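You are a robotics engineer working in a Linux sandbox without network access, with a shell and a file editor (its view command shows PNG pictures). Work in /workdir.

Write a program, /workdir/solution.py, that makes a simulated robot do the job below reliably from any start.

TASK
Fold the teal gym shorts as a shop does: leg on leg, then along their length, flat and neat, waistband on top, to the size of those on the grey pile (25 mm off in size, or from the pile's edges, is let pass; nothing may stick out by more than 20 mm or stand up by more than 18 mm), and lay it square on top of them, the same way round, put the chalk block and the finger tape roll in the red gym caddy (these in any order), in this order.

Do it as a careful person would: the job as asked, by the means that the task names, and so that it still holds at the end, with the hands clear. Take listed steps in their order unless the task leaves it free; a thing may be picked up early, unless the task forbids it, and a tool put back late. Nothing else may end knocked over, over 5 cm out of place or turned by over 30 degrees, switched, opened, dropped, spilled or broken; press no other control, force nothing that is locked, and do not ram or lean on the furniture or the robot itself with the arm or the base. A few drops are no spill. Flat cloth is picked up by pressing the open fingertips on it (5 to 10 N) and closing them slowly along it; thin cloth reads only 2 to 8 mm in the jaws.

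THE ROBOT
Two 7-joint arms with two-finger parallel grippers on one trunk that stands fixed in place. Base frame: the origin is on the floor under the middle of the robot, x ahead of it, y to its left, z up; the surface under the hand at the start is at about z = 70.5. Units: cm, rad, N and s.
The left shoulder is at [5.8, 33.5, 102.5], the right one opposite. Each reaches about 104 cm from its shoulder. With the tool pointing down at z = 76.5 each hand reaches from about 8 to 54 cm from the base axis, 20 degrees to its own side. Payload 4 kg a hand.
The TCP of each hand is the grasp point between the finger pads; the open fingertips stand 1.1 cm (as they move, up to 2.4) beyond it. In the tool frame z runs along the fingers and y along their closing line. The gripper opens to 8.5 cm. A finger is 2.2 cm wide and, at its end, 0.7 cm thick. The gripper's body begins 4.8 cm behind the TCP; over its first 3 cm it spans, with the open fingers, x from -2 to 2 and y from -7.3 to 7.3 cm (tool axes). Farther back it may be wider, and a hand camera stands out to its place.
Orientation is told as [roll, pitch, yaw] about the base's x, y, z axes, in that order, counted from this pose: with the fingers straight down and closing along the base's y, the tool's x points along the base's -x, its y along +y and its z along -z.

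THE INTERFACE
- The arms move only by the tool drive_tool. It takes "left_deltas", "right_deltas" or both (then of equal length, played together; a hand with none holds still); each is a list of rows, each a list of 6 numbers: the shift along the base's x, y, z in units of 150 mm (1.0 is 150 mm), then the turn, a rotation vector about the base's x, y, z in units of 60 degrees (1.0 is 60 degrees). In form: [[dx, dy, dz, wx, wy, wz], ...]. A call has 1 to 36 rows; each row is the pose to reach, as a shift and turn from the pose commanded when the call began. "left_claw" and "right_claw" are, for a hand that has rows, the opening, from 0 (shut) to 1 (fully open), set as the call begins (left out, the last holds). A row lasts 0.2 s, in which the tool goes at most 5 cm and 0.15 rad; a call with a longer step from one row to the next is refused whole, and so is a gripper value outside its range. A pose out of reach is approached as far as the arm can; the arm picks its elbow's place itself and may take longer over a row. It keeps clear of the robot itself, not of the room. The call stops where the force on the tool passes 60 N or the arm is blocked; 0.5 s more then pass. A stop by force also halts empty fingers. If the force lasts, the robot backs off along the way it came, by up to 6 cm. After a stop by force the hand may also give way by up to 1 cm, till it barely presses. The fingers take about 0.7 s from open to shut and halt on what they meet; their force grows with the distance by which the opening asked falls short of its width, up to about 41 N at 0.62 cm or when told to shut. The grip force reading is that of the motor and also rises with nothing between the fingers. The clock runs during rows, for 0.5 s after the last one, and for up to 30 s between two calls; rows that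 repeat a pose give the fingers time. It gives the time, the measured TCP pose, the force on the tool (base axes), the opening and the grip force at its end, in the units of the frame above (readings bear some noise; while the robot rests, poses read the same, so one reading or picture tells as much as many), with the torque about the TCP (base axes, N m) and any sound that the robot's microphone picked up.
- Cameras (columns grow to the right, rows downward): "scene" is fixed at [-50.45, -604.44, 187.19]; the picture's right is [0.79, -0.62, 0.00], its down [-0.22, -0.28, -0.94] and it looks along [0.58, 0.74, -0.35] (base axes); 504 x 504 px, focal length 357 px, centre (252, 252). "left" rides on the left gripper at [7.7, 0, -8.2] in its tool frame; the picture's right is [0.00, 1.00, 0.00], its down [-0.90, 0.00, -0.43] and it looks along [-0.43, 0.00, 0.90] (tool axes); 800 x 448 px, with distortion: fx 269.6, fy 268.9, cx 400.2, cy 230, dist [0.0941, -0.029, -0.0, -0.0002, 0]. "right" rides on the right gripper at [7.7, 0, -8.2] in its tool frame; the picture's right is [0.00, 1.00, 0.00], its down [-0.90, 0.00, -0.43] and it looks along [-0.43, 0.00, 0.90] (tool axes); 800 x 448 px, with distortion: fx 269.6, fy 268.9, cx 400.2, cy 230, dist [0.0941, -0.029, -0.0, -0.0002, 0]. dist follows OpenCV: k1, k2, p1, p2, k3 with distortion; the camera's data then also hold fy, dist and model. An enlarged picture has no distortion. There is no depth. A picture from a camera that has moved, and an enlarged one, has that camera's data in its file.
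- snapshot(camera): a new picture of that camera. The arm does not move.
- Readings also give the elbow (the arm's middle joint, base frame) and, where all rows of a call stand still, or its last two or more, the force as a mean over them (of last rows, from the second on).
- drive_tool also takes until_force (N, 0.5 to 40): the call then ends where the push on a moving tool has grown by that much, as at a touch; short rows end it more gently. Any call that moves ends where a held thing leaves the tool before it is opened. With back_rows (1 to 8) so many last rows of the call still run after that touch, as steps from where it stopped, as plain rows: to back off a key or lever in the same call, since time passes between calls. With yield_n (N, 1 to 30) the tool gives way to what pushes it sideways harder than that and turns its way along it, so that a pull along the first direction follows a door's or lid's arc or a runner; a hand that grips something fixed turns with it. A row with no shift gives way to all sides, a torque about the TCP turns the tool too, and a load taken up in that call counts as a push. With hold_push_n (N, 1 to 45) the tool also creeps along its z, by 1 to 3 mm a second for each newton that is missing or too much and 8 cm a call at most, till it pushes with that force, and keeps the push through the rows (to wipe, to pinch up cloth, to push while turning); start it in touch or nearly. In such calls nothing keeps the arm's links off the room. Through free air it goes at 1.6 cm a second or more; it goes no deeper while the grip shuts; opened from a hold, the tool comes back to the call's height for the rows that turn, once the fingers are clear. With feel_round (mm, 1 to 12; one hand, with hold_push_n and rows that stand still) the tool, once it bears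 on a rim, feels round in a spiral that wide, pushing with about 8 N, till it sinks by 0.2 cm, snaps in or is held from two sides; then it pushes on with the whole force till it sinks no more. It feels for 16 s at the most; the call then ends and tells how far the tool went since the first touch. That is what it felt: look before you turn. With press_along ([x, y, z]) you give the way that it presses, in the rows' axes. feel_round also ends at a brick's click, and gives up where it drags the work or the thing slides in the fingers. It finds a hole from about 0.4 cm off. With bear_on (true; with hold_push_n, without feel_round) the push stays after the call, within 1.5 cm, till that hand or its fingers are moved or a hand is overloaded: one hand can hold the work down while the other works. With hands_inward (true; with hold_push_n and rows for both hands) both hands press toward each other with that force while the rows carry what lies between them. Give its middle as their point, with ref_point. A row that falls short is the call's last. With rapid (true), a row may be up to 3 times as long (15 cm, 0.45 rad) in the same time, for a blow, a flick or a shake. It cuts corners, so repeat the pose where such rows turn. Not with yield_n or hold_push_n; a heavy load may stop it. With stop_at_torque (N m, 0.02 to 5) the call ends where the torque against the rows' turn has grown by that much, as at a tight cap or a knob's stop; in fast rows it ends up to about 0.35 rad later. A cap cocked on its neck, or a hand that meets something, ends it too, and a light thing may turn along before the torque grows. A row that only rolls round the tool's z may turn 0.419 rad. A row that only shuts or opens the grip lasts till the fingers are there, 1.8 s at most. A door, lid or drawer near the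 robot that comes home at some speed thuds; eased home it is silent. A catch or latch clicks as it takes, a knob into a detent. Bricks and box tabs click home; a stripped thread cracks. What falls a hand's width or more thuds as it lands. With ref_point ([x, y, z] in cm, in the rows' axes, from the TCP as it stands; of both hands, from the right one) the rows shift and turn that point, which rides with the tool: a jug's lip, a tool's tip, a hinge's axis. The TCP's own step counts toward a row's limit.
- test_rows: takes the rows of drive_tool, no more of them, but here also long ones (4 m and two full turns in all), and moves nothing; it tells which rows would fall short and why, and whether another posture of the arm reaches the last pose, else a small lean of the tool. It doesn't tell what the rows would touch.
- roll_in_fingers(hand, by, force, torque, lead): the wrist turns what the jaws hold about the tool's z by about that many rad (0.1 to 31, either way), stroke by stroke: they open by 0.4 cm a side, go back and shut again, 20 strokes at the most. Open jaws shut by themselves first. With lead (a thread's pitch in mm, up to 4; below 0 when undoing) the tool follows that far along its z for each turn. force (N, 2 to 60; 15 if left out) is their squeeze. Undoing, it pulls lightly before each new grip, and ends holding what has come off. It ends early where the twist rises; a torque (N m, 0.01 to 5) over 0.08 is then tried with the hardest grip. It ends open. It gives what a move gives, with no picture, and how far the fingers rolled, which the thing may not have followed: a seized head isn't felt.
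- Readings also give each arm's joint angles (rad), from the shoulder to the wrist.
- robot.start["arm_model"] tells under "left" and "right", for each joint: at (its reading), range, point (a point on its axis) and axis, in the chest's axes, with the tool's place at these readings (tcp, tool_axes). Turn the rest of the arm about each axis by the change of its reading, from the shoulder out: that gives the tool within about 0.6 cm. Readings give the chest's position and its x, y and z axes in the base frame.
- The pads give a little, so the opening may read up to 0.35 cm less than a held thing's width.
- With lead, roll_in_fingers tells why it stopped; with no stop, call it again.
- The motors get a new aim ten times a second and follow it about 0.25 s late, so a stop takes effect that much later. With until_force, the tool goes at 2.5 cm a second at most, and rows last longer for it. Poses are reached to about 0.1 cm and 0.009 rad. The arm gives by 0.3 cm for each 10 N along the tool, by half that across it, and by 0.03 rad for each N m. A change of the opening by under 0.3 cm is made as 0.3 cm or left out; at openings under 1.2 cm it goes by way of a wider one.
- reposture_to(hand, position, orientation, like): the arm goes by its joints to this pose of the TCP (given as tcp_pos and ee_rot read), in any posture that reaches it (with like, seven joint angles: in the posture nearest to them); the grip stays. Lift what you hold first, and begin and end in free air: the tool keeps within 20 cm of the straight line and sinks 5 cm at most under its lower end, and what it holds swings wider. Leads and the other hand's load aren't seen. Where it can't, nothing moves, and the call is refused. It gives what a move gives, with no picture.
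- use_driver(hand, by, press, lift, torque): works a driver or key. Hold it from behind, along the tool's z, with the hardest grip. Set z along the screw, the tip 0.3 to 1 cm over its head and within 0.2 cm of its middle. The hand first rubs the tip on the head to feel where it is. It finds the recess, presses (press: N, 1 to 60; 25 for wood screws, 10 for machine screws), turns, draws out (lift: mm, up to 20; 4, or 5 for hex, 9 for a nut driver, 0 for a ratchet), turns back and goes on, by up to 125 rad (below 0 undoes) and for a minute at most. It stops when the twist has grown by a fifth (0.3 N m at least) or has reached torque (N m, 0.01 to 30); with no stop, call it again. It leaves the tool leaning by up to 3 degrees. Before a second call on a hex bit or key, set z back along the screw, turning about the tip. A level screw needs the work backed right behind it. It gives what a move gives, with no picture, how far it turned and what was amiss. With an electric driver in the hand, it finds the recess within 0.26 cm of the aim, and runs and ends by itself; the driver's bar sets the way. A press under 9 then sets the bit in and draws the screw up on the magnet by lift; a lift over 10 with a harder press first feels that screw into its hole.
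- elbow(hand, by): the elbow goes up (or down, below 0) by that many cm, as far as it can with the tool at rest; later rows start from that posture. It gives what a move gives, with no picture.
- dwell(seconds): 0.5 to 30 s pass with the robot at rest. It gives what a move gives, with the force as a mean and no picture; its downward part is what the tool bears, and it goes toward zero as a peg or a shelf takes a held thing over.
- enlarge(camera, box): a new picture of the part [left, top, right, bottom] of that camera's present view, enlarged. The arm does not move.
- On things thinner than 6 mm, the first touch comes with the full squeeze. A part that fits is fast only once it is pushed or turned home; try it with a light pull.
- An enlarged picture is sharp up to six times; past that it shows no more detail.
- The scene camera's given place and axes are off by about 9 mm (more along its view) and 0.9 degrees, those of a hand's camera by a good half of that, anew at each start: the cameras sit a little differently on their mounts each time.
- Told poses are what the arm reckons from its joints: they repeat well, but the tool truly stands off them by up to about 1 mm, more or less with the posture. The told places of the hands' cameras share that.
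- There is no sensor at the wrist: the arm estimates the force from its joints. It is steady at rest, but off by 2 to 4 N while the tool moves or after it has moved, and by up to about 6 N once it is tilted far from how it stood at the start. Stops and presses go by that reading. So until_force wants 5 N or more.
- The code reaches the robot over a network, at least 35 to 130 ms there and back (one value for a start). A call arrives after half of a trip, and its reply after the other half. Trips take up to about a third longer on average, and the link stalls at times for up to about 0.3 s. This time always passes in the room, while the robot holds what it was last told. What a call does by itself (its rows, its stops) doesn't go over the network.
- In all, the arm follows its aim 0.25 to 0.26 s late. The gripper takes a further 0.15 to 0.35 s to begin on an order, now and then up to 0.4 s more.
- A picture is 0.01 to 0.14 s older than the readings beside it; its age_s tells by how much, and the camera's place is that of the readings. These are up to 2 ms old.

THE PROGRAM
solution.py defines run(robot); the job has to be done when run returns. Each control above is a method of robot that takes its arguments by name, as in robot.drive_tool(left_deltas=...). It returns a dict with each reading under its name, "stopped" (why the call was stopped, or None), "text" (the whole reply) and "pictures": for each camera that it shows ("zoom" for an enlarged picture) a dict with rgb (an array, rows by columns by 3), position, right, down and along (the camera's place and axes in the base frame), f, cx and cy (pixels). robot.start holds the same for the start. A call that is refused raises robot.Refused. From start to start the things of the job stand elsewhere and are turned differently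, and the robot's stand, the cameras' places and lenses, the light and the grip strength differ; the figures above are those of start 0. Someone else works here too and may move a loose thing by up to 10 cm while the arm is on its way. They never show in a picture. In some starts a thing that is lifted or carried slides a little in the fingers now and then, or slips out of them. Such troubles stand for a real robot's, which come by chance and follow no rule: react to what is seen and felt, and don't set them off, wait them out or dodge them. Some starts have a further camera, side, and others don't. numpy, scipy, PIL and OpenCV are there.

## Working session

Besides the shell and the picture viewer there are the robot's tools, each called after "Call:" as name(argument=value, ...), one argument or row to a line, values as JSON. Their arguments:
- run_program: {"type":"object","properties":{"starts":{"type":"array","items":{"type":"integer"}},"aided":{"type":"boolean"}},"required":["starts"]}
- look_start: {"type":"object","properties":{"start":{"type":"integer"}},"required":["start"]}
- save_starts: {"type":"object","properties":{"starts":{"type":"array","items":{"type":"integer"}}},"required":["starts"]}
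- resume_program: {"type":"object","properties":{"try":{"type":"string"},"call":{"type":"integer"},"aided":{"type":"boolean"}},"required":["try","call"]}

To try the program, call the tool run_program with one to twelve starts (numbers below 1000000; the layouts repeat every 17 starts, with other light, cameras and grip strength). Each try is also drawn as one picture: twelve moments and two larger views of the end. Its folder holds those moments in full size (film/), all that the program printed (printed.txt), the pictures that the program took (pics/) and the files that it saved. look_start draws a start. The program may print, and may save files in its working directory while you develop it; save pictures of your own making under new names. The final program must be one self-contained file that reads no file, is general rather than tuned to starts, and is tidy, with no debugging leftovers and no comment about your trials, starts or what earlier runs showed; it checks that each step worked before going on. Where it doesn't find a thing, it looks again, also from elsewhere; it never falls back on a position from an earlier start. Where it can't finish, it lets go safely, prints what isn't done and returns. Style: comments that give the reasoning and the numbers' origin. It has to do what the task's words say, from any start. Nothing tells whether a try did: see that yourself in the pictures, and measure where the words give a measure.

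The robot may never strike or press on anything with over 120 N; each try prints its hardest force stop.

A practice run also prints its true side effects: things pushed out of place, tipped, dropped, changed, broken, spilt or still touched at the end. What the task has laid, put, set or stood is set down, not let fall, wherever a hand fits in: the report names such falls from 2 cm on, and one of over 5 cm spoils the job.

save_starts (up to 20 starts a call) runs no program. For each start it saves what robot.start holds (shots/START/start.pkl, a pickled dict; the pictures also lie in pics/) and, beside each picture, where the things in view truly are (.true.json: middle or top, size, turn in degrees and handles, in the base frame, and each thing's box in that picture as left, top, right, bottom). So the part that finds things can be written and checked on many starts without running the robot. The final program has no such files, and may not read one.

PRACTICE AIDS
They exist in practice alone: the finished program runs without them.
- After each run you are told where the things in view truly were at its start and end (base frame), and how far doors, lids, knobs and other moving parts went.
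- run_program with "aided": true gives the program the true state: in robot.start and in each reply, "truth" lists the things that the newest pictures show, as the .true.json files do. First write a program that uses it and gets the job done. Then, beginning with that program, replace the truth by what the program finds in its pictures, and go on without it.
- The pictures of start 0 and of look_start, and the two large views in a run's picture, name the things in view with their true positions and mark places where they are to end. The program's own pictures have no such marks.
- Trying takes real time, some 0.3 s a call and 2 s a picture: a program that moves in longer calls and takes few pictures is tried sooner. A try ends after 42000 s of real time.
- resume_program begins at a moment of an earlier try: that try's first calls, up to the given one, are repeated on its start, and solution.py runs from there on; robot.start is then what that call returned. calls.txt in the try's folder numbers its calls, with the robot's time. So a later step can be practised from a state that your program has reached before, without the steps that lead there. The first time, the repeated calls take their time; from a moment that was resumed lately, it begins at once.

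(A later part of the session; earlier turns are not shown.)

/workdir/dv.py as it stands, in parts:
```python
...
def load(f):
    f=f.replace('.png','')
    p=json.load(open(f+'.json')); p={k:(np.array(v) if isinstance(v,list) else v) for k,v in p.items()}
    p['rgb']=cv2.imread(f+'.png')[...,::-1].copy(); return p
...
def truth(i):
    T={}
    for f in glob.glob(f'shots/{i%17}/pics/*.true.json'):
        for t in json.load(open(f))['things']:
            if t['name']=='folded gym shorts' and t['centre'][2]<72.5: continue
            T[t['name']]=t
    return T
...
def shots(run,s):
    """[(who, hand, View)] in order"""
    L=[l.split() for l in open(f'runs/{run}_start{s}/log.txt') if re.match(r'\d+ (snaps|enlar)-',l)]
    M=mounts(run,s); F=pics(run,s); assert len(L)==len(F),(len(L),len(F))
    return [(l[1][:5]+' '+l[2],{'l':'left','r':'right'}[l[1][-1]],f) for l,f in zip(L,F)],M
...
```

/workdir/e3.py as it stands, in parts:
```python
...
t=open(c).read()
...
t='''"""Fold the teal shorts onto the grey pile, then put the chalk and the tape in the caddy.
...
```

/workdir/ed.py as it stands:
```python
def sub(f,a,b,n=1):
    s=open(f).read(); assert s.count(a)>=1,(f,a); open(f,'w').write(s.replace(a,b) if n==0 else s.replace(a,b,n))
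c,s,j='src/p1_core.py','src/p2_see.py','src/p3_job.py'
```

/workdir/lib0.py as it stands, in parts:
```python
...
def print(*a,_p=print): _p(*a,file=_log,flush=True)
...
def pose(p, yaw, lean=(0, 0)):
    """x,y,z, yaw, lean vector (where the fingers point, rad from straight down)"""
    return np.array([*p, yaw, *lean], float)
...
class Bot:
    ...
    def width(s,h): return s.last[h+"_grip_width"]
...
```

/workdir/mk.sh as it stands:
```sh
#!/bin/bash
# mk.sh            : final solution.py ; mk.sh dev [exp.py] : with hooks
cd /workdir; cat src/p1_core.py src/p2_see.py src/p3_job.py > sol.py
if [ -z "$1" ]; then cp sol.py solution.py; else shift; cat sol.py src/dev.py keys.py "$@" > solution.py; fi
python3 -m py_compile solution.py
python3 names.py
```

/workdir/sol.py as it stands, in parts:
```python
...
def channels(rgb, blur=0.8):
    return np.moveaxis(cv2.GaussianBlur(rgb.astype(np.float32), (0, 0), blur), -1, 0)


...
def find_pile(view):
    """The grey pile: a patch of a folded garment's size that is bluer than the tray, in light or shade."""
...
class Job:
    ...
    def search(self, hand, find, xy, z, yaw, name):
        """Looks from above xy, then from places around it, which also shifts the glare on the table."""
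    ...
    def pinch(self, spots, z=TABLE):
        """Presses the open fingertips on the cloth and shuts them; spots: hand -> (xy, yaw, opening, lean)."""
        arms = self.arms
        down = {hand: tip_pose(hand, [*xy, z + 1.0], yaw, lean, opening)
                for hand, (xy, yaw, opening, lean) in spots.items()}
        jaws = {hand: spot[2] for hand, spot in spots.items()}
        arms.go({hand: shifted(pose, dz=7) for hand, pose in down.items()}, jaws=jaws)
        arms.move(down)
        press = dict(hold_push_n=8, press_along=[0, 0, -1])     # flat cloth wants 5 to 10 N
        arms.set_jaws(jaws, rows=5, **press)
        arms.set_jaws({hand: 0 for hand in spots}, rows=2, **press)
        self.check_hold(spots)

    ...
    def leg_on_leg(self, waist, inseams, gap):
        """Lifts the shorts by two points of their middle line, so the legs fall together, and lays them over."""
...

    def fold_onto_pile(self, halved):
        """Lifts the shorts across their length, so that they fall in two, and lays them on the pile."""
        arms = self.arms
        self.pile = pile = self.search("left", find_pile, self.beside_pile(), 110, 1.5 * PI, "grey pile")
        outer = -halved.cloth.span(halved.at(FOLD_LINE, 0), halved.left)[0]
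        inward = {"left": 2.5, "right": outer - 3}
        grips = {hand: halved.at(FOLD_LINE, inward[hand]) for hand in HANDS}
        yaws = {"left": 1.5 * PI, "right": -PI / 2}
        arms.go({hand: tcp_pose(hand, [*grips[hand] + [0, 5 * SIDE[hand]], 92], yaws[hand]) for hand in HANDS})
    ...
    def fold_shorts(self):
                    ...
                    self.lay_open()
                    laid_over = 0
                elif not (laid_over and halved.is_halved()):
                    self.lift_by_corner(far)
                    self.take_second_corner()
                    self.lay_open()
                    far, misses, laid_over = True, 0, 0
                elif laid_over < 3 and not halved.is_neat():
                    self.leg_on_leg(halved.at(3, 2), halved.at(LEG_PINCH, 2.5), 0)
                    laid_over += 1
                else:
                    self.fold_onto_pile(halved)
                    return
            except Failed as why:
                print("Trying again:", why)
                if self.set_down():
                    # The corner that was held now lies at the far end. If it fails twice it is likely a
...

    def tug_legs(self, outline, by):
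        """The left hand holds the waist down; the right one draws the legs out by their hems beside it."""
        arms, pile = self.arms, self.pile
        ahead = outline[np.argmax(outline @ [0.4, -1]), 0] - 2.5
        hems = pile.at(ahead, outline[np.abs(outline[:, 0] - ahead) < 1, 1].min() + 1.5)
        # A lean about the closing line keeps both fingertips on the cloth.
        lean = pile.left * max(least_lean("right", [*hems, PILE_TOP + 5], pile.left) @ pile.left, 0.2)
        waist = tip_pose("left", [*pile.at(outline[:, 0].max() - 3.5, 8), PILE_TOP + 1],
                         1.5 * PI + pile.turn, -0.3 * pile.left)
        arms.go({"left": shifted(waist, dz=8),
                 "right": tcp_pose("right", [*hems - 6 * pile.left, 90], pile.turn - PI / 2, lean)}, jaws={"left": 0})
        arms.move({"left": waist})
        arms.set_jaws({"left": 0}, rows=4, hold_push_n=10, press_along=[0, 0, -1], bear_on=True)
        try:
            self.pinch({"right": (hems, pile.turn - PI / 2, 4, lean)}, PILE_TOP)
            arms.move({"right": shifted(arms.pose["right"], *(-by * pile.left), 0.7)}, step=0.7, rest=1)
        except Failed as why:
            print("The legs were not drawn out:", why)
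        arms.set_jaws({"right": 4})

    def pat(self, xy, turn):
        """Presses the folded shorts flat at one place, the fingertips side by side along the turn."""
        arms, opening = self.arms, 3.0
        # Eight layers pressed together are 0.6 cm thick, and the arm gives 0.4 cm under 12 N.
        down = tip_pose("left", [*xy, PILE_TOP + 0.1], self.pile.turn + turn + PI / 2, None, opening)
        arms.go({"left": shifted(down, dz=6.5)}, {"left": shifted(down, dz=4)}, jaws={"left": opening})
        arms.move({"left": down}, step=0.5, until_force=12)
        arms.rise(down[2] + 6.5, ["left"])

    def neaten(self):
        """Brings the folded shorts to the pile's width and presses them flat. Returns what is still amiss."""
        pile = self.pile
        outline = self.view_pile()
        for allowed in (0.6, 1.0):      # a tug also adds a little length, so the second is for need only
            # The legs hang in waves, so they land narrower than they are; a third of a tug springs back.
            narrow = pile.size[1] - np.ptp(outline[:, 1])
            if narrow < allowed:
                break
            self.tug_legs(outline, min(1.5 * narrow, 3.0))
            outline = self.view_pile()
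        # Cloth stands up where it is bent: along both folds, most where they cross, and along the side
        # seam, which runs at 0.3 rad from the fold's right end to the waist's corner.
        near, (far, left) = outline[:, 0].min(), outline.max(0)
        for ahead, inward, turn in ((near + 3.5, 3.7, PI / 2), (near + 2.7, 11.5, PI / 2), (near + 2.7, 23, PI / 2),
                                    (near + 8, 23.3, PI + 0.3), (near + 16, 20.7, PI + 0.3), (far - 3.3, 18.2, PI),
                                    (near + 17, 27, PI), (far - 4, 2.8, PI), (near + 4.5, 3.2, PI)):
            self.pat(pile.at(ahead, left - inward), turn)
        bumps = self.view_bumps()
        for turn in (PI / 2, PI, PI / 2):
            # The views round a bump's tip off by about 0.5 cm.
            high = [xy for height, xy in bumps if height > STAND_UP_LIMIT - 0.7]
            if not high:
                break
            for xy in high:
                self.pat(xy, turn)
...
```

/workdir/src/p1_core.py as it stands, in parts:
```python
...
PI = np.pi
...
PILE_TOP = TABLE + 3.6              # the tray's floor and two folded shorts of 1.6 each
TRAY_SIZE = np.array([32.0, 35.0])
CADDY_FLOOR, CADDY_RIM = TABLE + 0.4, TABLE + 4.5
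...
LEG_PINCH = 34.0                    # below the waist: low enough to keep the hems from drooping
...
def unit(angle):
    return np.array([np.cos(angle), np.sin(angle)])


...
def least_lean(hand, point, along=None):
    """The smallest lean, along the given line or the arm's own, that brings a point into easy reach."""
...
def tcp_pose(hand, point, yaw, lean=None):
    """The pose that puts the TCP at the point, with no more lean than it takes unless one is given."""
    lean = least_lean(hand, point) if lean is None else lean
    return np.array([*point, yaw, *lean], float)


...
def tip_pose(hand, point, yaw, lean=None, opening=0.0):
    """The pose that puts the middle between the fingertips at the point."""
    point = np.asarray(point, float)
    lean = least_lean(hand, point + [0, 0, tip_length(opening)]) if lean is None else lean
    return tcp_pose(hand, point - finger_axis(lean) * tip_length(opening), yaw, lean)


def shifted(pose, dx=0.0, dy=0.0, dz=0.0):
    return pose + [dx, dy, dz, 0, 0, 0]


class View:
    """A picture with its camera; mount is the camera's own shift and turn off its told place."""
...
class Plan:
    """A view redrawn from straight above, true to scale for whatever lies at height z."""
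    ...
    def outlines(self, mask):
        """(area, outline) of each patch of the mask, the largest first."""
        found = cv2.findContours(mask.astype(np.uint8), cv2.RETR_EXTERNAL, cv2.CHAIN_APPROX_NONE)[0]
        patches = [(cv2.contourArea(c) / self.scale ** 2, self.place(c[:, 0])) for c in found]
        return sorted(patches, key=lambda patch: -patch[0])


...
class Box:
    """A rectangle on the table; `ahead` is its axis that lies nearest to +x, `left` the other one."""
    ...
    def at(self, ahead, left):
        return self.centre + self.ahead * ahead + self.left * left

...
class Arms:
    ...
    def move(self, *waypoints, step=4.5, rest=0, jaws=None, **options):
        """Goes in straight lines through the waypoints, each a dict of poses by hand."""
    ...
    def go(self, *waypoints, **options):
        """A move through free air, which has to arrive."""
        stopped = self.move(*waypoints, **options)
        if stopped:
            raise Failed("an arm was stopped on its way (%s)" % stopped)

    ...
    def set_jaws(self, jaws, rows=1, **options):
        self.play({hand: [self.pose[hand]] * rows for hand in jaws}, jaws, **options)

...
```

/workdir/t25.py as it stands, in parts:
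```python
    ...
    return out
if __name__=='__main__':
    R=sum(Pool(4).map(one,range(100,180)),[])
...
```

View /workdir/tmp/a.png

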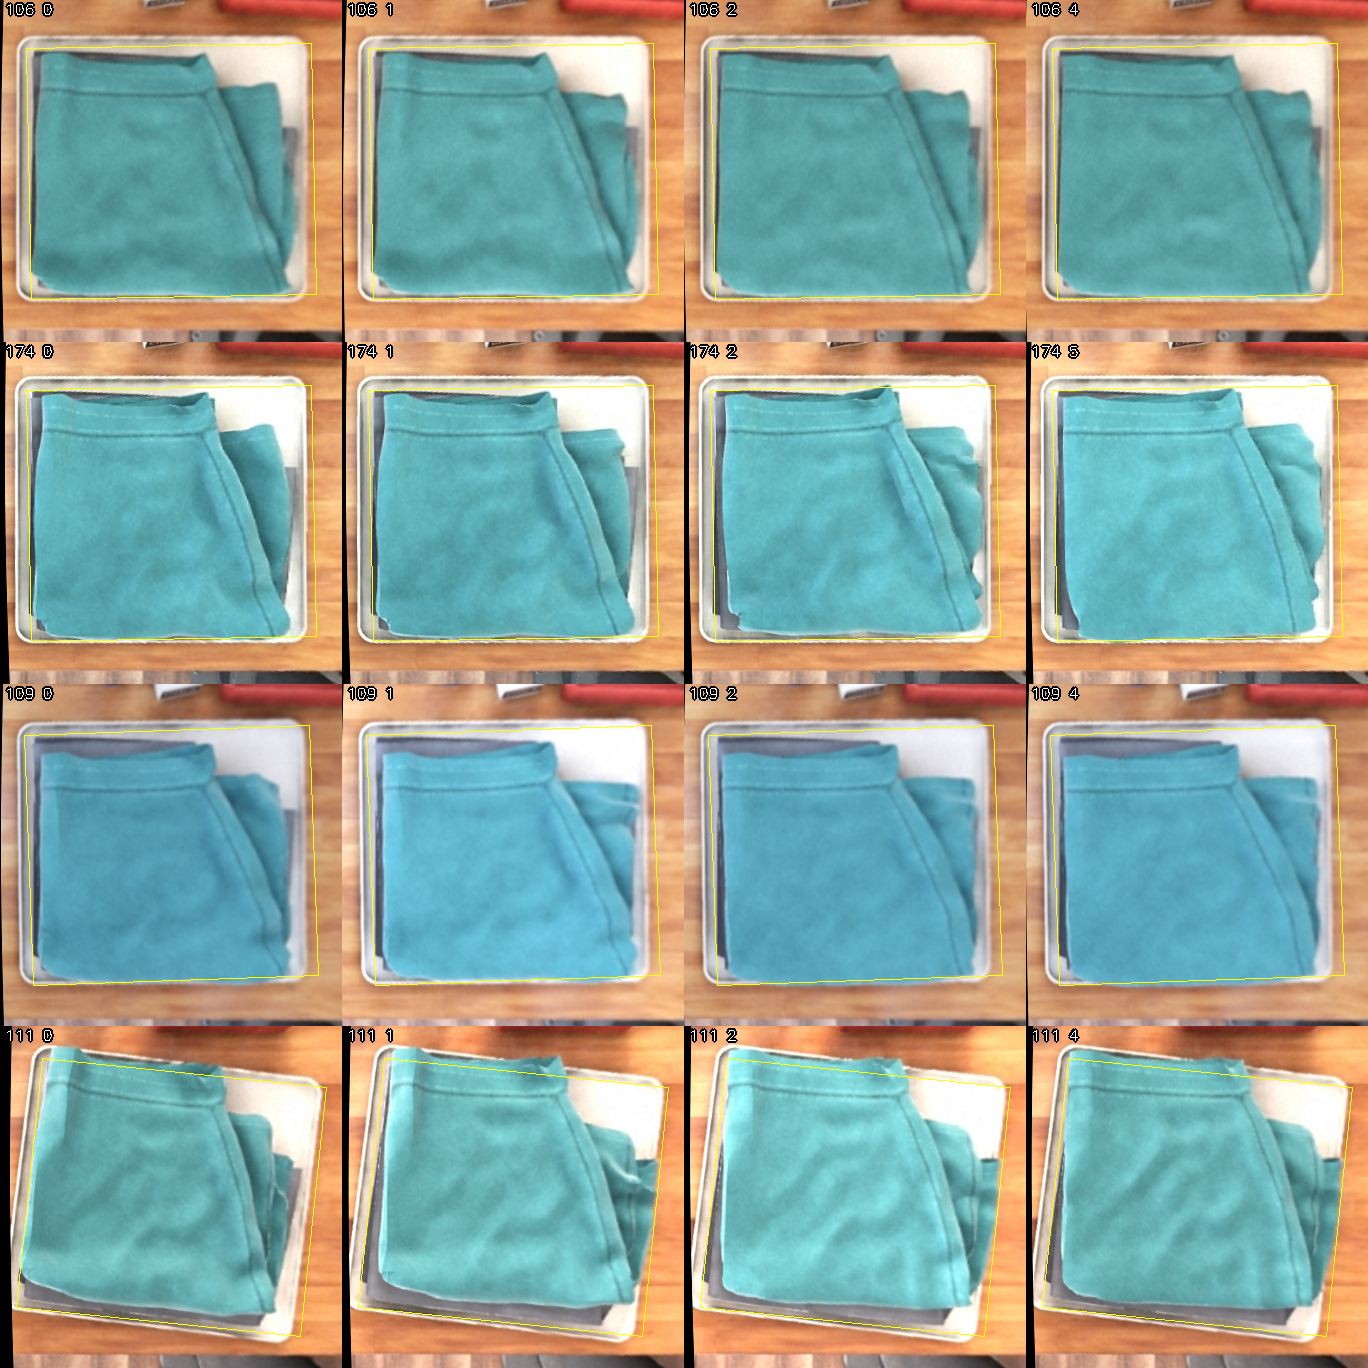

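```bash
cd /workdir && cat > t28.py <<'E'
from dv import *
import sys
from multiprocessing import Pool
def series(view):
    plan = Plan(view, PILE_TOP - 0.5)
    red, green, blue = channels(plan.rgb, 1.2)
    blueness = (blue + 5) / (red + 5) * (green < 1.25 * red)
    boxes = []
    for limit in np.arange(0.8, 1.35, 0.01):
        for area, outline in plan.outlines(ndimage.binary_opening(blueness > limit, iterations=3)):
            box = Box(outline)
            if 450 < area < 900 and 23 < box.size.min() and box.size.max() < 32.5 and area > 0.75 * box.size.prod():
                boxes.append((limit,box,area)); break
    return boxes
def edges(b,t):
    c=np.array(t['centre'][:2]); a=np.radians(t['yaw']+90); d=b.centre-c; o=np.array([d@unit(a),d@unit(a+PI/2)])
    return np.r_[o[0]-b.size[0]/2,o[0]+b.size[0]/2,o[1]-b.size[1]/2,o[1]+b.size[1]/2,np.degrees(b.turn-a)]
def one(a):
    run,s=a; t=truth(s)['folded gym shorts']; S,M=shots(run,s); out=[]
    L=[(w,h,f) for w,h,f in S if re.search('search:\d+<(survey|fold_onto)',w)]
    L=[L[0]]+[x for x in L if 'fold_onto' in x[0]][-1:]
    for w,h,f in L:
        v=View(load(f),M[h]); b=find_pile(v); out.append('%d %s %s'%(s,w[-14:-4][-4:],None if b is None else np.round(edges(b,t),1)))
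        if s in SHOW: out+=['    %.2f %s %.0f'%(l,np.round(edges(b,t),1),ar) for l,b,ar in series(v)]
    return out
SHOW=[int(x) for x in sys.argv[1:]]
if __name__=='__main__':
    A=[(d.split('/')[1][:3],int(d.split('start')[1])) for d in sorted(glob.glob('runs/02[05]_*'))]
    for r in Pool(4).map(one,A): print(' | '.join(r) if len(r)<3 else '\n'.join(r))
E
python3 t28.py 111
```

```text
29 rvey [-13.7  13.9 -15.   15.6  -1. ]
31 rvey [-13.9  13.7 -15.   15.4  -0.5]
32 rvey [-13.8  14.4 -15.1  15.8  -1. ]
33 rvey [-13.5  13.7 -14.7  15.3  -2. ]
34 rvey [-13.6  13.4 -14.5  15.7  -2. ]
35 rvey [-13.4  14.2 -14.8  15.6  -1. ]
36 rvey [-13.6  14.2 -15.   15.6   0. ]
37 rvey [-13.8  13.8 -15.3  15.1  -1. ]
38 rvey [-13.2  13.6 -14.9  15.1  -1. ]
39 rvey [-13.8  13.9 -15.1  15.4  -0. ]
40 rvey [-13.6  13.8 -14.9  15.5  -2. ]
41 rvey [-14.1  13.7 -15.3  15.7  -2. ]
106 rvey [-13.4  13.6 -14.9  15.3  -1. ] | 106 pile [-13.5  13.5 -14.3  15.6  -1.6]
109 rvey [-13.9  13.7 -15.3  15.5  -2. ] | 109 pile [-13.3  13.3 -14.1  15.5  -2. ]
111 rvey [-13.9  14.1 -14.9  15.5  -0.5]
    0.91 [-14.3  14.  -14.9  16.   -1.9] 740
    0.92 [-14.   14.1 -15.   15.6  -0.8] 732
    0.93 [-13.9  14.1 -14.9  15.5  -0.5] 725
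    0.94 [-13.8  13.9 -14.8  15.6  -1.1] 718
    0.95 [-13.8  13.8 -14.7  15.6  -1.4] 710
    0.96 [-13.6  13.9 -14.7  15.4  -0.7] 702
    0.97 [-13.7  13.5 -14.5  15.5  -2.1] 689
111 pile [-14.7  15.4 -15.7  15.9  -1.2]
    0.89 [-14.5  15.7 -16.   16.4  -2.3] 880
    0.90 [-14.6  15.6 -15.9  16.2  -1.7] 872
    0.91 [-14.8  15.4 -15.7  16.1  -1.2] 865
    0.92 [-14.8  15.4 -15.7  16.   -1.1] 857
    0.93 [-14.7  15.4 -15.7  15.9  -1.2] 852
    0.94 [-14.7  15.3 -15.7  15.9  -1.1] 825
    0.95 [-14.7  15.3 -15.6  15.8  -1.1] 812
    0.96 [-14.6  15.2 -15.6  15.8  -1.2] 795
    0.97 [-14.   13.  -16.   16.2  -3.2] 688
131 rvey [-13.7  14.3 -15.2  15.8  -1. ] | 131 pile [-13.6  13.8 -14.4  15.9  -1.5]
132 rvey [-13.9  14.1 -15.2  15.7  -0.8] | 132 pile [-14.1  13.9 -14.9  16.   -1.4]
135 rvey [-13.7  13.7 -15.1  15.5  -2. ] | 135 pile [-13.7  13.5 -14.5  15.7  -2. ]
142 rvey [-13.6  14.1 -15.   15.4  -0.5] | 142 pile [-13.8  13.6 -14.3  15.9  -2. ]
146 rvey [-13.7  13.9 -14.9  15.7  -2. ] | 146 pile [-13.5  13.5 -14.1  15.7  -2. ]
149 rvey [-13.6  13.6 -14.6  15.8  -1.9] | 149 pile [-13.7  13.6 -14.5  15.8  -1.7]
172 rvey [-13.6  14.4 -15.2  15.6   0. ] | 172 pile [-13.9  13.8 -14.7  15.9  -1.4]
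174 rvey [-13.6  13.8 -14.9  15.7  -1. ] | 174 pile [-13.4  13.6 -14.1  15.9  -1. ]
177 rvey [-13.8  13.6 -15.   15.7  -0.8] | 177 pile [-13.6  13.9 -14.2  16.1  -1. ]/workdir/t28.py:20: SyntaxWarning: invalid escape sequence '\d'
  L=[(w,h,f) for w,h,f in S if re.search('search:\d+<(survey|fold_onto)',w)]
```

```bash
cd /workdir && python3 - <<'E'
from ed import *
t=open(j).read()
a=t.index('    def tug_legs'); b=t.index('    def pat(')
t=t[:a]+'''    def tug_legs(self, outline):
        """The left hand holds the waistband down; the right one draws the legs out to the pile's width."""
        arms, pile = self.arms, self.pile
        ahead = outline[np.argmax(outline @ [0.4, -1]), 0] - 2.5
        edge = outline[np.abs(outline[:, 0] - ahead) < 1, 1].min()
        hems = pile.at(ahead, edge + 1.5)
        by = min(1.15 * (pile.size[1] - (outline[:, 1].max() - edge)), 3.5)        # a little springs back
        # A lean about the closing line keeps both fingertips on the cloth.
        lean = pile.left * max(least_lean("right", [*hems, PILE_TOP + 5], pile.left) @ pile.left, 0.2)
        # The legs end 3.5 cm under the waistband and must stay free; two fingertips keep the rest from turning.
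        band = pile.at(outline[np.abs(outline[:, 1] - 9) < 4, 0].max() - 1.5, 9)
        pin = tip_pose("left", [*band, PILE_TOP + 1], PI + pile.turn, None, 6)
        arms.go({"left": shifted(pin, dz=8),
                 "right": tcp_pose("right", [*hems - 6 * pile.left, 90], pile.turn - PI / 2, lean)}, jaws={"left": 6})
        arms.move({"left": pin}, step=2)
        arms.set_jaws({"left": 6}, rows=4, hold_push_n=12, press_along=[0, 0, -1], bear_on=True)
        try:
            self.pinch({"right": (hems, pile.turn - PI / 2, 4, lean)}, PILE_TOP)
            arms.move({"right": shifted(arms.pose["right"], *(-by * pile.left), 0.7)}, step=0.7, rest=1)
        except Failed as why:
            print("The legs were not drawn out:", why)
        arms.set_jaws({"right": 4})

'''+t[b:]
open(j,'w').write(t)
sub(j,'''        for allowed in (0.6, 1.0):      # a tug also adds a little length, so the second is for need only
            # The legs hang in waves, so they land narrower than they are; a third of a tug springs back.
            narrow = pile.size[1] - np.ptp(outline[:, 1])
            if narrow < allowed:
                break
            self.tug_legs(outline, min(1.5 * narrow, 3.0))
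''','''        for allowed in (0.5, 0.9):      # a tug also adds a little length, so the second is for need only
            # The legs hang in waves, so they land narrower than they are.
            if pile.size[1] - np.ptp(outline[:, 1]) < allowed:
                break
            self.tug_legs(outline)
''')
sub(j,'''        for ahead, inward, turn in ((near + 3.5, 3.7, PI / 2), (near + 2.7, 11.5, PI / 2), (near + 2.7, 23, PI / 2),
                                    (near + 8, 23.3, PI + 0.3), (near + 16, 20.7, PI + 0.3), (far - 3.3, 18.2, PI),
                                    (near + 17, 27, PI), (far - 4, 2.8, PI), (near + 4.5, 3.2, PI)):
''','''        across, along, seam = PI / 2, PI, PI + 0.3
        for ahead, inward, turn in ((near + 3.5, 3.7, across), (near + 2.7, 11.5, across), (near + 2.7, 23, across),
                                    (near + 8, 23.3, seam), (near + 16, 20.7, seam), (far - 3.3, 18.2, along),
                                    (near + 17, 27, along), (near + 6, 26, seam), (far - 4, 2.8, along),
                                    (near + 12, 2.8, along), (near + 4.5, 3.2, along), (near + 2.7, 7, across)):
''')
sub(j,'''        arms.move(down)
        press =''','''        arms.move(down, step=0.5, until_force=10)
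        press =''')
sub(j,"self.leg_on_leg(halved.at(3, 2), halved.at(LEG_PINCH, 2.5), 0)","self.leg_on_leg(halved.at(3, 3.2), halved.at(LEG_PINCH, 3.2), 0)")
sub(s,'''    blueness = (blue + 5) / (red + 5) * (green < 1.25 * red)
''','''    blueness = (blue + 5) / (red + 5) * (green < 1.25 * red) * (red < 245)     # a blown-out tray has no hue
''')
sub(s,'''            if 450 < area < 900 and 23 < box.size.min() and box.size.max() < 32.5 and area > 0.75 * box.size.prod():
''','''            if np.abs(box.size - PILE_SIZE).max() < 2 and area > 0.75 * box.size.prod():
''')
sub(c,'''TRAY_SIZE = np''','''PILE_SIZE = np.array([27.3, 30.4])
TRAY_SIZE = np''')
E
./mk.sh; python3 t28.py 2>/dev/null | tail -13; python3 t25.py | head -1
```

```text
41 rvey [-14.1  13.7 -15.3  15.7  -2. ]
106 rvey [-13.4  13.6 -14.9  15.3  -1. ] | 106 pile [-13.5  13.5 -14.3  15.6  -1.6]
109 rvey [-13.9  13.7 -15.3  15.5  -2. ] | 109 pile [-13.3  13.3 -14.1  15.5  -2. ]
111 rvey [-13.9  14.1 -14.9  15.5  -0.5] | 111 pile [-13.8  13.8 -14.4  15.8  -0.9]
131 rvey [-13.7  14.3 -15.2  15.8  -1. ] | 131 pile [-13.6  13.8 -14.4  15.9  -1.5]
132 rvey [-13.9  14.1 -15.2  15.7  -0.8] | 132 pile [-14.1  13.9 -14.9  16.   -1.4]
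135 rvey [-13.7  13.7 -15.1  15.5  -2. ] | 135 pile [-13.7  13.5 -14.5  15.7  -2. ]
142 rvey [-13.6  14.1 -15.   15.4  -0.5] | 142 pile [-13.8  13.6 -14.3  15.9  -2. ]
146 rvey [-13.7  13.9 -14.9  15.7  -2. ] | 146 pile [-13.5  13.5 -14.1  15.7  -2. ]
149 rvey [-13.6  13.6 -14.6  15.8  -1.9] | 149 pile [-13.7  13.6 -14.5  15.8  -1.7]
172 rvey [-13.6  14.4 -15.2  15.6   0. ] | 172 pile [-13.9  13.8 -14.7  15.9  -1.4]
174 rvey [-13.6  13.8 -14.9  15.7  -1. ] | 174 pile [-13.6  13.8 -14.5  16.1  -1. ]
177 rvey [-13.8  13.6 -15.   15.7  -0.8] | 177 pile [-13.6  13.9 -14.2  16.1  -1. ]
folded gym shorts 8 bad []
```

```bash
cd /workdir && ls && cat mk.sh && wc -l src/*.py solution.py && cat sm.sh
```

```text
__pycache__
dv.py
e1.py
e2.py
e3.py
e4.py
e5.py
e6.py
e7.py
ed.py
fake.py
keys.py
lib0.py
log.txt
mk.sh
mont.py
names.py
pics
pk
runs
shots
sm.sh
sol.py
solution.py
src
src_v1
src_v2
src_v3
src_v4
src_v5
start0
t1.py
t10.py
t11.py
t12.py
t13.py
t14.py
t15.py
t16.py
t17.py
t18.py
t19.py
t2.py
t20.py
t21.py
t22.py
t23.py
t24.py
t25.py
t26.py
t27.py
t28.py
t3.py
t4.py
t5.py
t6.py
t7.py
t8.py
t9.py
tmp
vt.py
x1.py
x10.py
x2.py
x3.py
x4.py
x5.py
x6.py
x6d.py
x7.py
x8.py
x9.py
#!/bin/bash
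# mk.sh            : final solution.py ; mk.sh dev [exp.py] : with hooks
cd /workdir; cat src/p1_core.py src/p2_see.py src/p3_job.py > sol.py
if [ -z "$1" ]; then cp sol.py solution.py; else shift; cat sol.py src/dev.py keys.py "$@" > solution.py; fi
python3 -m py_compile solution.py
python3 names.py
    94 src/dev.py
   333 src/p1_core.py
   287 src/p2_see.py
   573 src/p3_job.py
  1193 solution.py
  2480 total
#!/bin/bash
r=$1; shift
for s in "$@"; do f=runs/${r}_start$s/log.txt; echo "--- $s $(grep -E '^(SPREAD True|HALVED)' $f | sed 's/(array.*//' | tr '\n' ' ' | cut -c1-200)"
grep -E "^PACKET" $f | sed 's/PACKET near.right//; s/far.left//; s/pile.*top/top/' | tr -s ' ' | tr '\n' ';'; echo
grep -E "^(PAT|BUMPS|NEATEN)" $f | sed 's/np.float64//g' | awk '/^PAT/{printf "%s ", substr($NF,2)} /^BUMPS/{printf "{%s%s%s} ",$2,$3,$4} /^NEATEN/{printf "| "} END {print ""}'; done
```

```bash
cd /workdir && cat src/p1_core.py
```

```text
"""Fold the teal shorts onto the grey pile, then put the chalk and the tape in the caddy.

The heap is lifted by one corner of its waist, the other hand takes the second corner in the air, and
the shorts are drawn out flat on the table. Lifted by their middle line they fall leg on leg; lifted
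again across their length they fall in two and are laid on the pile, waistband on top. There they are
tugged to the pile's width and pressed flat.

Units: cm, rad, N. A pose is [x, y, z, yaw, lean_x, lean_y], where the lean is the angle by which the
fingers point away from straight down. At yaw 0 the jaws close along y and the camera, which sits on
the robot's side of the hand, faces away from the robot.
"""
import itertools
from collections import namedtuple

import cv2
import numpy as np
from scipy import ndimage
from scipy.optimize import least_squares
from scipy.spatial.transform import Rotation

PI = np.pi

# The robot, from its description.
HANDS = ("left", "right")
SIDE = {"left": 1, "right": -1}
SHOULDER = {hand: np.array([5.8, 33.5 * SIDE[hand], 102.5]) for hand in HANDS}
OPEN = 8.5                          # the jaws' widest opening
WRIST = 31.0                        # from the TCP back to the wrist, by the arm model
REACH = (33.0, 69.0)                # shoulder to wrist, with the elbow neither shut nor straight
WORK_AREA = (10, 100, -60, 80)      # x from, x to, y from, y to: all that the hands can reach
TABLE = 70.5

# The things' own sizes. Where they stand is found in the pictures.
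PILE_TOP = TABLE + 3.6              # the tray's floor and two folded shorts of 1.6 each
PILE_SIZE = np.array([27.3, 30.4])
TRAY_SIZE = np.array([32.0, 35.0])
CADDY_FLOOR, CADDY_RIM = TABLE + 0.4, TABLE + 4.5
CADDY_SIZE = np.array([11.0, 17.0])
CHALK_HEIGHT, TAPE_HEIGHT = 3.0, 2.5
THING_WIDTH = 5.0                   # of the chalk and of the tape roll
WAIST = 34.5                        # the waistband laid flat (35.5), less what the jaws hold
LENGTH = 46.0                       # from the waist's edge to the hems; the crotch is at 28

# The folding.
HANG_Z = 129.0                      # the shorts hang about 60 cm deep from a corner
HANG_LEAN = 0.5                     # enough to reach that height; more would hide the waist behind the fingers
LEG_PINCH = 34.0                    # below the waist: low enough to keep the hems from drooping
NOSE = 2.4                          # what the jaws hold of a fold, beyond their tips' line
FOLD_LINE = 25.6                    # below the waist: the grey shorts' length (27), less the fold's roundness

# What the task lets pass.
SIZE_LIMIT, STICK_OUT_LIMIT, STAND_UP_LIMIT = 2.5, 2.0, 1.8


class Failed(Exception):
    """A step could not be done."""


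# ---------------------------------------------------------------------------------------- geometry

def unit(angle):
    return np.array([np.cos(angle), np.sin(angle)])


def bearing(vector):
    return np.arctan2(vector[1], vector[0])


def length(vector):
    return np.linalg.norm(vector, axis=-1)


def nearest_turn(angle, wanted, period):
    """The angle plus whole periods that lies nearest to the wanted one."""
    return angle + period * np.round((wanted - angle) / period)


def rotation(pose):
    return Rotation.from_rotvec([pose[5], -pose[4], 0]) * Rotation.from_rotvec([0, 0, pose[3]])


def finger_axis(lean):
    angle = length(lean)
    return np.array([*(np.asarray(lean) * np.sinc(angle / PI)), -np.cos(angle)])


def least_lean(hand, point, along=None):
    """The smallest lean, along the given line or the arm's own, that brings a point into easy reach."""
    point = np.asarray(point, float)
    along = (point - SHOULDER[hand])[:2] if along is None else np.asarray(along, float)
    along = along / length(along)

    def cost(angle):
        span = length(point - WRIST * finger_axis(along * angle) - SHOULDER[hand])
        return max(REACH[0] - span, span - REACH[1], 0) + abs(angle)

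    return along * min(np.arange(-40, 41) * 0.02, key=cost)


def tcp_pose(hand, point, yaw, lean=None):
    """The pose that puts the TCP at the point, with no more lean than it takes unless one is given."""
    lean = least_lean(hand, point) if lean is None else lean
    return np.array([*point, yaw, *lean], float)


def tip_length(opening):
    """How far the fingertips stand beyond the TCP: 2.4 shut, 1.1 open, on the arc of their linkage."""
    return 2.4 - 1.3 * (opening / OPEN) ** 3


def tip_pose(hand, point, yaw, lean=None, opening=0.0):
    """The pose that puts the middle between the fingertips at the point."""
    point = np.asarray(point, float)
    lean = least_lean(hand, point + [0, 0, tip_length(opening)]) if lean is None else lean
    return tcp_pose(hand, point - finger_axis(lean) * tip_length(opening), yaw, lean)


def shifted(pose, dx=0.0, dy=0.0, dz=0.0):
    return pose + [dx, dy, dz, 0, 0, 0]


class View:
    """A picture with its camera; mount is the camera's own shift and turn off its told place."""

    def __init__(self, picture, mount):
        self.picture = picture
        self.rgb = np.ascontiguousarray(picture["rgb"])
        told = np.array([picture["right"], picture["down"], picture["along"]], float).T
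        self.axes = told @ Rotation.from_rotvec(mount[3:]).as_matrix()
        self.place = np.asarray(picture["position"], float) + told @ mount[:3]
        self.focal = np.array([picture["f"], picture.get("fy", picture["f"])])
        self.centre = np.array([picture["cx"], picture["cy"]])
        dist = picture.get("dist")
        self.k1, self.k2 = (0.0, 0.0) if dist is None else dist[:2]

    def spread(self, flat):
        """The lens's radial factor; its tangential part is under a tenth of a pixel."""
        r2 = np.minimum((flat ** 2).sum(-1, keepdims=True), 3.2)
        return 1 + self.k1 * r2 + self.k2 * r2 ** 2

    def pixels(self, points):
        local = (np.asarray(points, float) - self.place) @ self.axes
        flat = local[..., :2] / np.maximum(local[..., 2:], 1e-3)
        return np.clip(self.centre + self.focal * flat * self.spread(flat), -1e4, 1e4)

    def rays(self, pixels):
        flat = bent = (np.asarray(pixels, float) - self.centre) / self.focal
        for _ in range(6):
            flat = bent / self.spread(flat)
        return np.concatenate([flat, np.ones_like(flat[..., :1])], -1) @ self.axes.T

    def on_level(self, pixels, z):
        rays = self.rays(pixels)
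        return self.place[:2] + rays[..., :2] * (z - self.place[2]) / rays[..., 2:]


class Plan:
    """A view redrawn from straight above, true to scale for whatever lies at height z."""

    def __init__(self, view, z, area=WORK_AREA, scale=5):
        self.view, self.z, self.scale = view, z, scale
        self.corner = np.array([area[1], area[3]], float)
        rows, cols = int((area[1] - area[0]) * scale), int((area[3] - area[2]) * scale)
        self.xy = self.place(np.dstack(np.meshgrid(np.arange(cols), np.arange(rows))))
        source = view.pixels(np.dstack([self.xy, np.full((rows, cols), z)])).astype(np.float32)
        self.rgb = cv2.remap(view.rgb, source, None, cv2.INTER_LINEAR)
        self.seen = ((source >= 0) & (source <= np.array(view.rgb.shape[1::-1]) - 1)).all(-1)

    def place(self, pixels):
        return self.corner - np.asarray(pixels, float)[..., ::-1] / self.scale

    def covers(self, mask, xy):
        cell = np.round((self.corner - xy) * self.scale).astype(int)
        cell = np.clip(cell, 0, np.array(mask.shape) - 1)
        return mask[cell[..., 0], cell[..., 1]]

    def outlines(self, mask):
        """(area, outline) of each patch of the mask, the largest first."""
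        found = cv2.findContours(mask.astype(np.uint8), cv2.RETR_EXTERNAL, cv2.CHAIN_APPROX_NONE)[0]
        patches = [(cv2.contourArea(c) / self.scale ** 2, self.place(c[:, 0])) for c in found]
        return sorted(patches, key=lambda patch: -patch[0])


def around(xy, reach):
    return xy[0] - reach, xy[0] + reach, xy[1] - reach, xy[1] + reach


class Box:
    """A rectangle on the table; `ahead` is its axis that lies nearest to +x, `left` the other one."""

    def __init__(self, points, turn=None):
        self.points = points = np.asarray(points, np.float32)
        if turn is None:
            turn = nearest_turn(np.radians(cv2.minAreaRect(points)[2]), 0, PI / 2)
        self.turn, self.ahead, self.left = turn, unit(turn), unit(turn + PI / 2)
        axes = np.array([self.ahead, self.left])
        low, high = (points @ axes.T).min(0), (points @ axes.T).max(0)
        self.centre, self.size = (low + high) / 2 @ axes, high - low

    def at(self, ahead, left):
        return self.centre + self.ahead * ahead + self.left * left

    def offset(self, xy):
        """(ahead, left) of a point from the centre."""
        return (xy - self.centre) @ np.array([self.ahead, self.left]).T

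    def outside(self, xy):
        """How far points lie outside the rectangle; below 0 for those inside."""
        return (np.abs(self.offset(xy)) - self.size / 2).max(-1)

    def top_face(self, size, view):
        """Trims a solid's silhouette to its top: the walls show only on the sides that face the camera."""
        towards = self.offset(view.place[:2])
        excess = np.maximum(self.size - size, 0) * np.sign(towards) * (np.abs(towards) > self.size / 2)
        self.centre = self.at(*(-excess / 2))
        return self


# -------------------------------------------------------------------------------------------- arms

class Arms:
    """Moves both hands through poses and keeps their latest readings."""

    def __init__(self, robot):
        self.robot = robot
        self.readings = dict(robot.start)
        self.mount = {hand: np.zeros(6) for hand in HANDS}
        # The last joint tells which whole turn of the yaw the wrist is wound to.
        self.pose = {hand: self.read_pose(hand, SIDE[hand] * (PI - self.joints(hand)[6])) for hand in HANDS}

    def joints(self, hand):
        return self.readings[hand + "_joint angles"]

    def opening(self, hand):
        return self.readings[hand + "_grip_width"]

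    def holds_cloth(self, hand):
        """Empty jaws read 0; one layer reads 0.15 cm and a ridge of eight about 1."""
        return 0.1 <= self.opening(hand) < 2

    def tips(self, hand):
        pose = self.pose[hand]
        return pose[:3] + finger_axis(pose[4:]) * tip_length(self.opening(hand))

    def read_pose(self, hand, about_yaw):
        turn = Rotation.from_euler("xyz", self.readings[hand + "_ee_rot"])
        axis = turn.apply([0, 0, -1])
        lean = unit(bearing(axis)) * np.arctan2(length(axis[:2]), -axis[2])
        yaw = (rotation([0, 0, 0, 0, *lean]).inv() * turn).as_rotvec()[2]
        return np.array([*self.readings[hand + "_tcp_pos"], nearest_turn(yaw, about_yaw, 2 * PI), *lean])

    def play(self, paths, jaws, **options):
        """Drives the rows, 36 to a call. Returns why they were stopped, or None."""
        for first in range(0, len(next(iter(paths.values()))), 36):
            call = {hand + "_claw": float(np.clip(width / OPEN, 0, 1)) for hand, width in jaws.items()}
            rows = {hand: path[first:first + 36] for hand, path in paths.items()}
            for hand, poses in rows.items():
                now = self.pose[hand]
                back = rotation(now).inv()
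                call[hand + "_deltas"] = [
                    np.r_[(pose - now)[:3] / 15, (rotation(pose) * back).as_rotvec() / (PI / 3)].tolist()
                    for pose in poses]
            reply = self.robot.drive_tool(**call, **options)
            self.readings.update(reply)
            for hand, poses in rows.items():
                self.pose[hand] = self.read_pose(hand, (self.pose[hand][3] + poses[-1][3]) / 2)
            if reply["stopped"]:
                return reply["stopped"]
            if any(length((self.pose[hand] - poses[-1])[:3]) > 6 for hand, poses in rows.items()):
                return None if "hold_push_n" in options else "out of reach"
            jaws = {}
        return None

    def move(self, *waypoints, step=4.5, rest=0, jaws=None, **options):
        """Goes in straight lines through the waypoints, each a dict of poses by hand."""
        at = {hand: self.pose[hand] for point in waypoints for hand in point}
        paths = {hand: [] for hand in at}
        for point in waypoints:
            ways = {hand: point.get(hand, at[hand]) - at[hand] for hand in at}
            # A row may go 5 cm and turn 0.15 rad.
            rows = max(max(length(way[:3]) / step, (abs(way[3]) + length(way[4:])) / 0.14, 1)
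                       for way in ways.values())
            rows = int(np.ceil(rows))
            for hand, way in ways.items():
                paths[hand] += [at[hand] + way * (row + 1) / rows for row in range(rows)]
                at[hand] = paths[hand][-1]
        return self.play({hand: path + path[-1:] * rest for hand, path in paths.items()}, jaws or {}, **options)

    def go(self, *waypoints, **options):
        """A move through free air, which has to arrive."""
        stopped = self.move(*waypoints, **options)
        if stopped:
            raise Failed("an arm was stopped on its way (%s)" % stopped)

    def raised(self, dz, hands=HANDS):
        return {hand: shifted(self.pose[hand], dz=dz) for hand in hands}

    def rise(self, z, hands=HANDS):
        """Takes empty hands up to z if they are lower. Cloth may cling for a moment and end the first call."""
        poses = {hand: shifted(self.pose[hand], dz=z - self.pose[hand][2]) for hand in hands if self.pose[hand][2] < z}
        if poses and self.move(poses, step=3):
            self.go(poses, step=3)

    def set_jaws(self, jaws, rows=1, **options):
        self.play({hand: [self.pose[hand]] * rows for hand in jaws}, jaws, **options)

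    def unwind(self, hand, swing=1.5):
        """Takes an arm back to its plain posture if its joints have wandered or its elbow has swung so far."""
        joints, pose = self.joints(hand), self.pose[hand]
        if abs(joints[0]) < 1.7 and abs(joints[2]) < swing and joints[1] > -0.2:
            return
        outward = bearing(pose[:3] - SHOULDER[hand])
        last = nearest_turn(PI + SIDE[hand] * (outward - pose[3]), 0, 2 * PI)
        plain = [-SIDE[hand] * outward, 0.45, 0, 1.5, 0, 1.2, np.clip(last, -3, 3)]
        try:
            self.readings.update(self.robot.reposture_to(
                hand=hand, position=self.readings[hand + "_tcp_pos"],
                orientation=self.readings[hand + "_ee_rot"], like=[float(angle) for angle in plain]))
        except self.robot.Refused:
            return
        self.pose[hand] = self.read_pose(hand, pose[3])

    def look(self, hand):
        return View(self.robot.snapshot(camera=hand)["pictures"][hand], self.mount[hand])

    def look_closer(self, hand, view, area, z):
        """An enlarged picture of that part of the table in the hand's present view."""
        pixels = view.pixels([[x, y, z] for x in area[:2] for y in area[2:]])
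        size = np.array(view.rgb.shape[1::-1])
        low = np.clip(pixels.min(0), 0, size - 40)
        high = np.clip(pixels.max(0), low + 39, size - 1)
        reply = self.robot.enlarge(camera=hand, box=[int(edge) for edge in (*low, *high)])
        return View(reply["pictures"]["zoom"], self.mount[hand])
```

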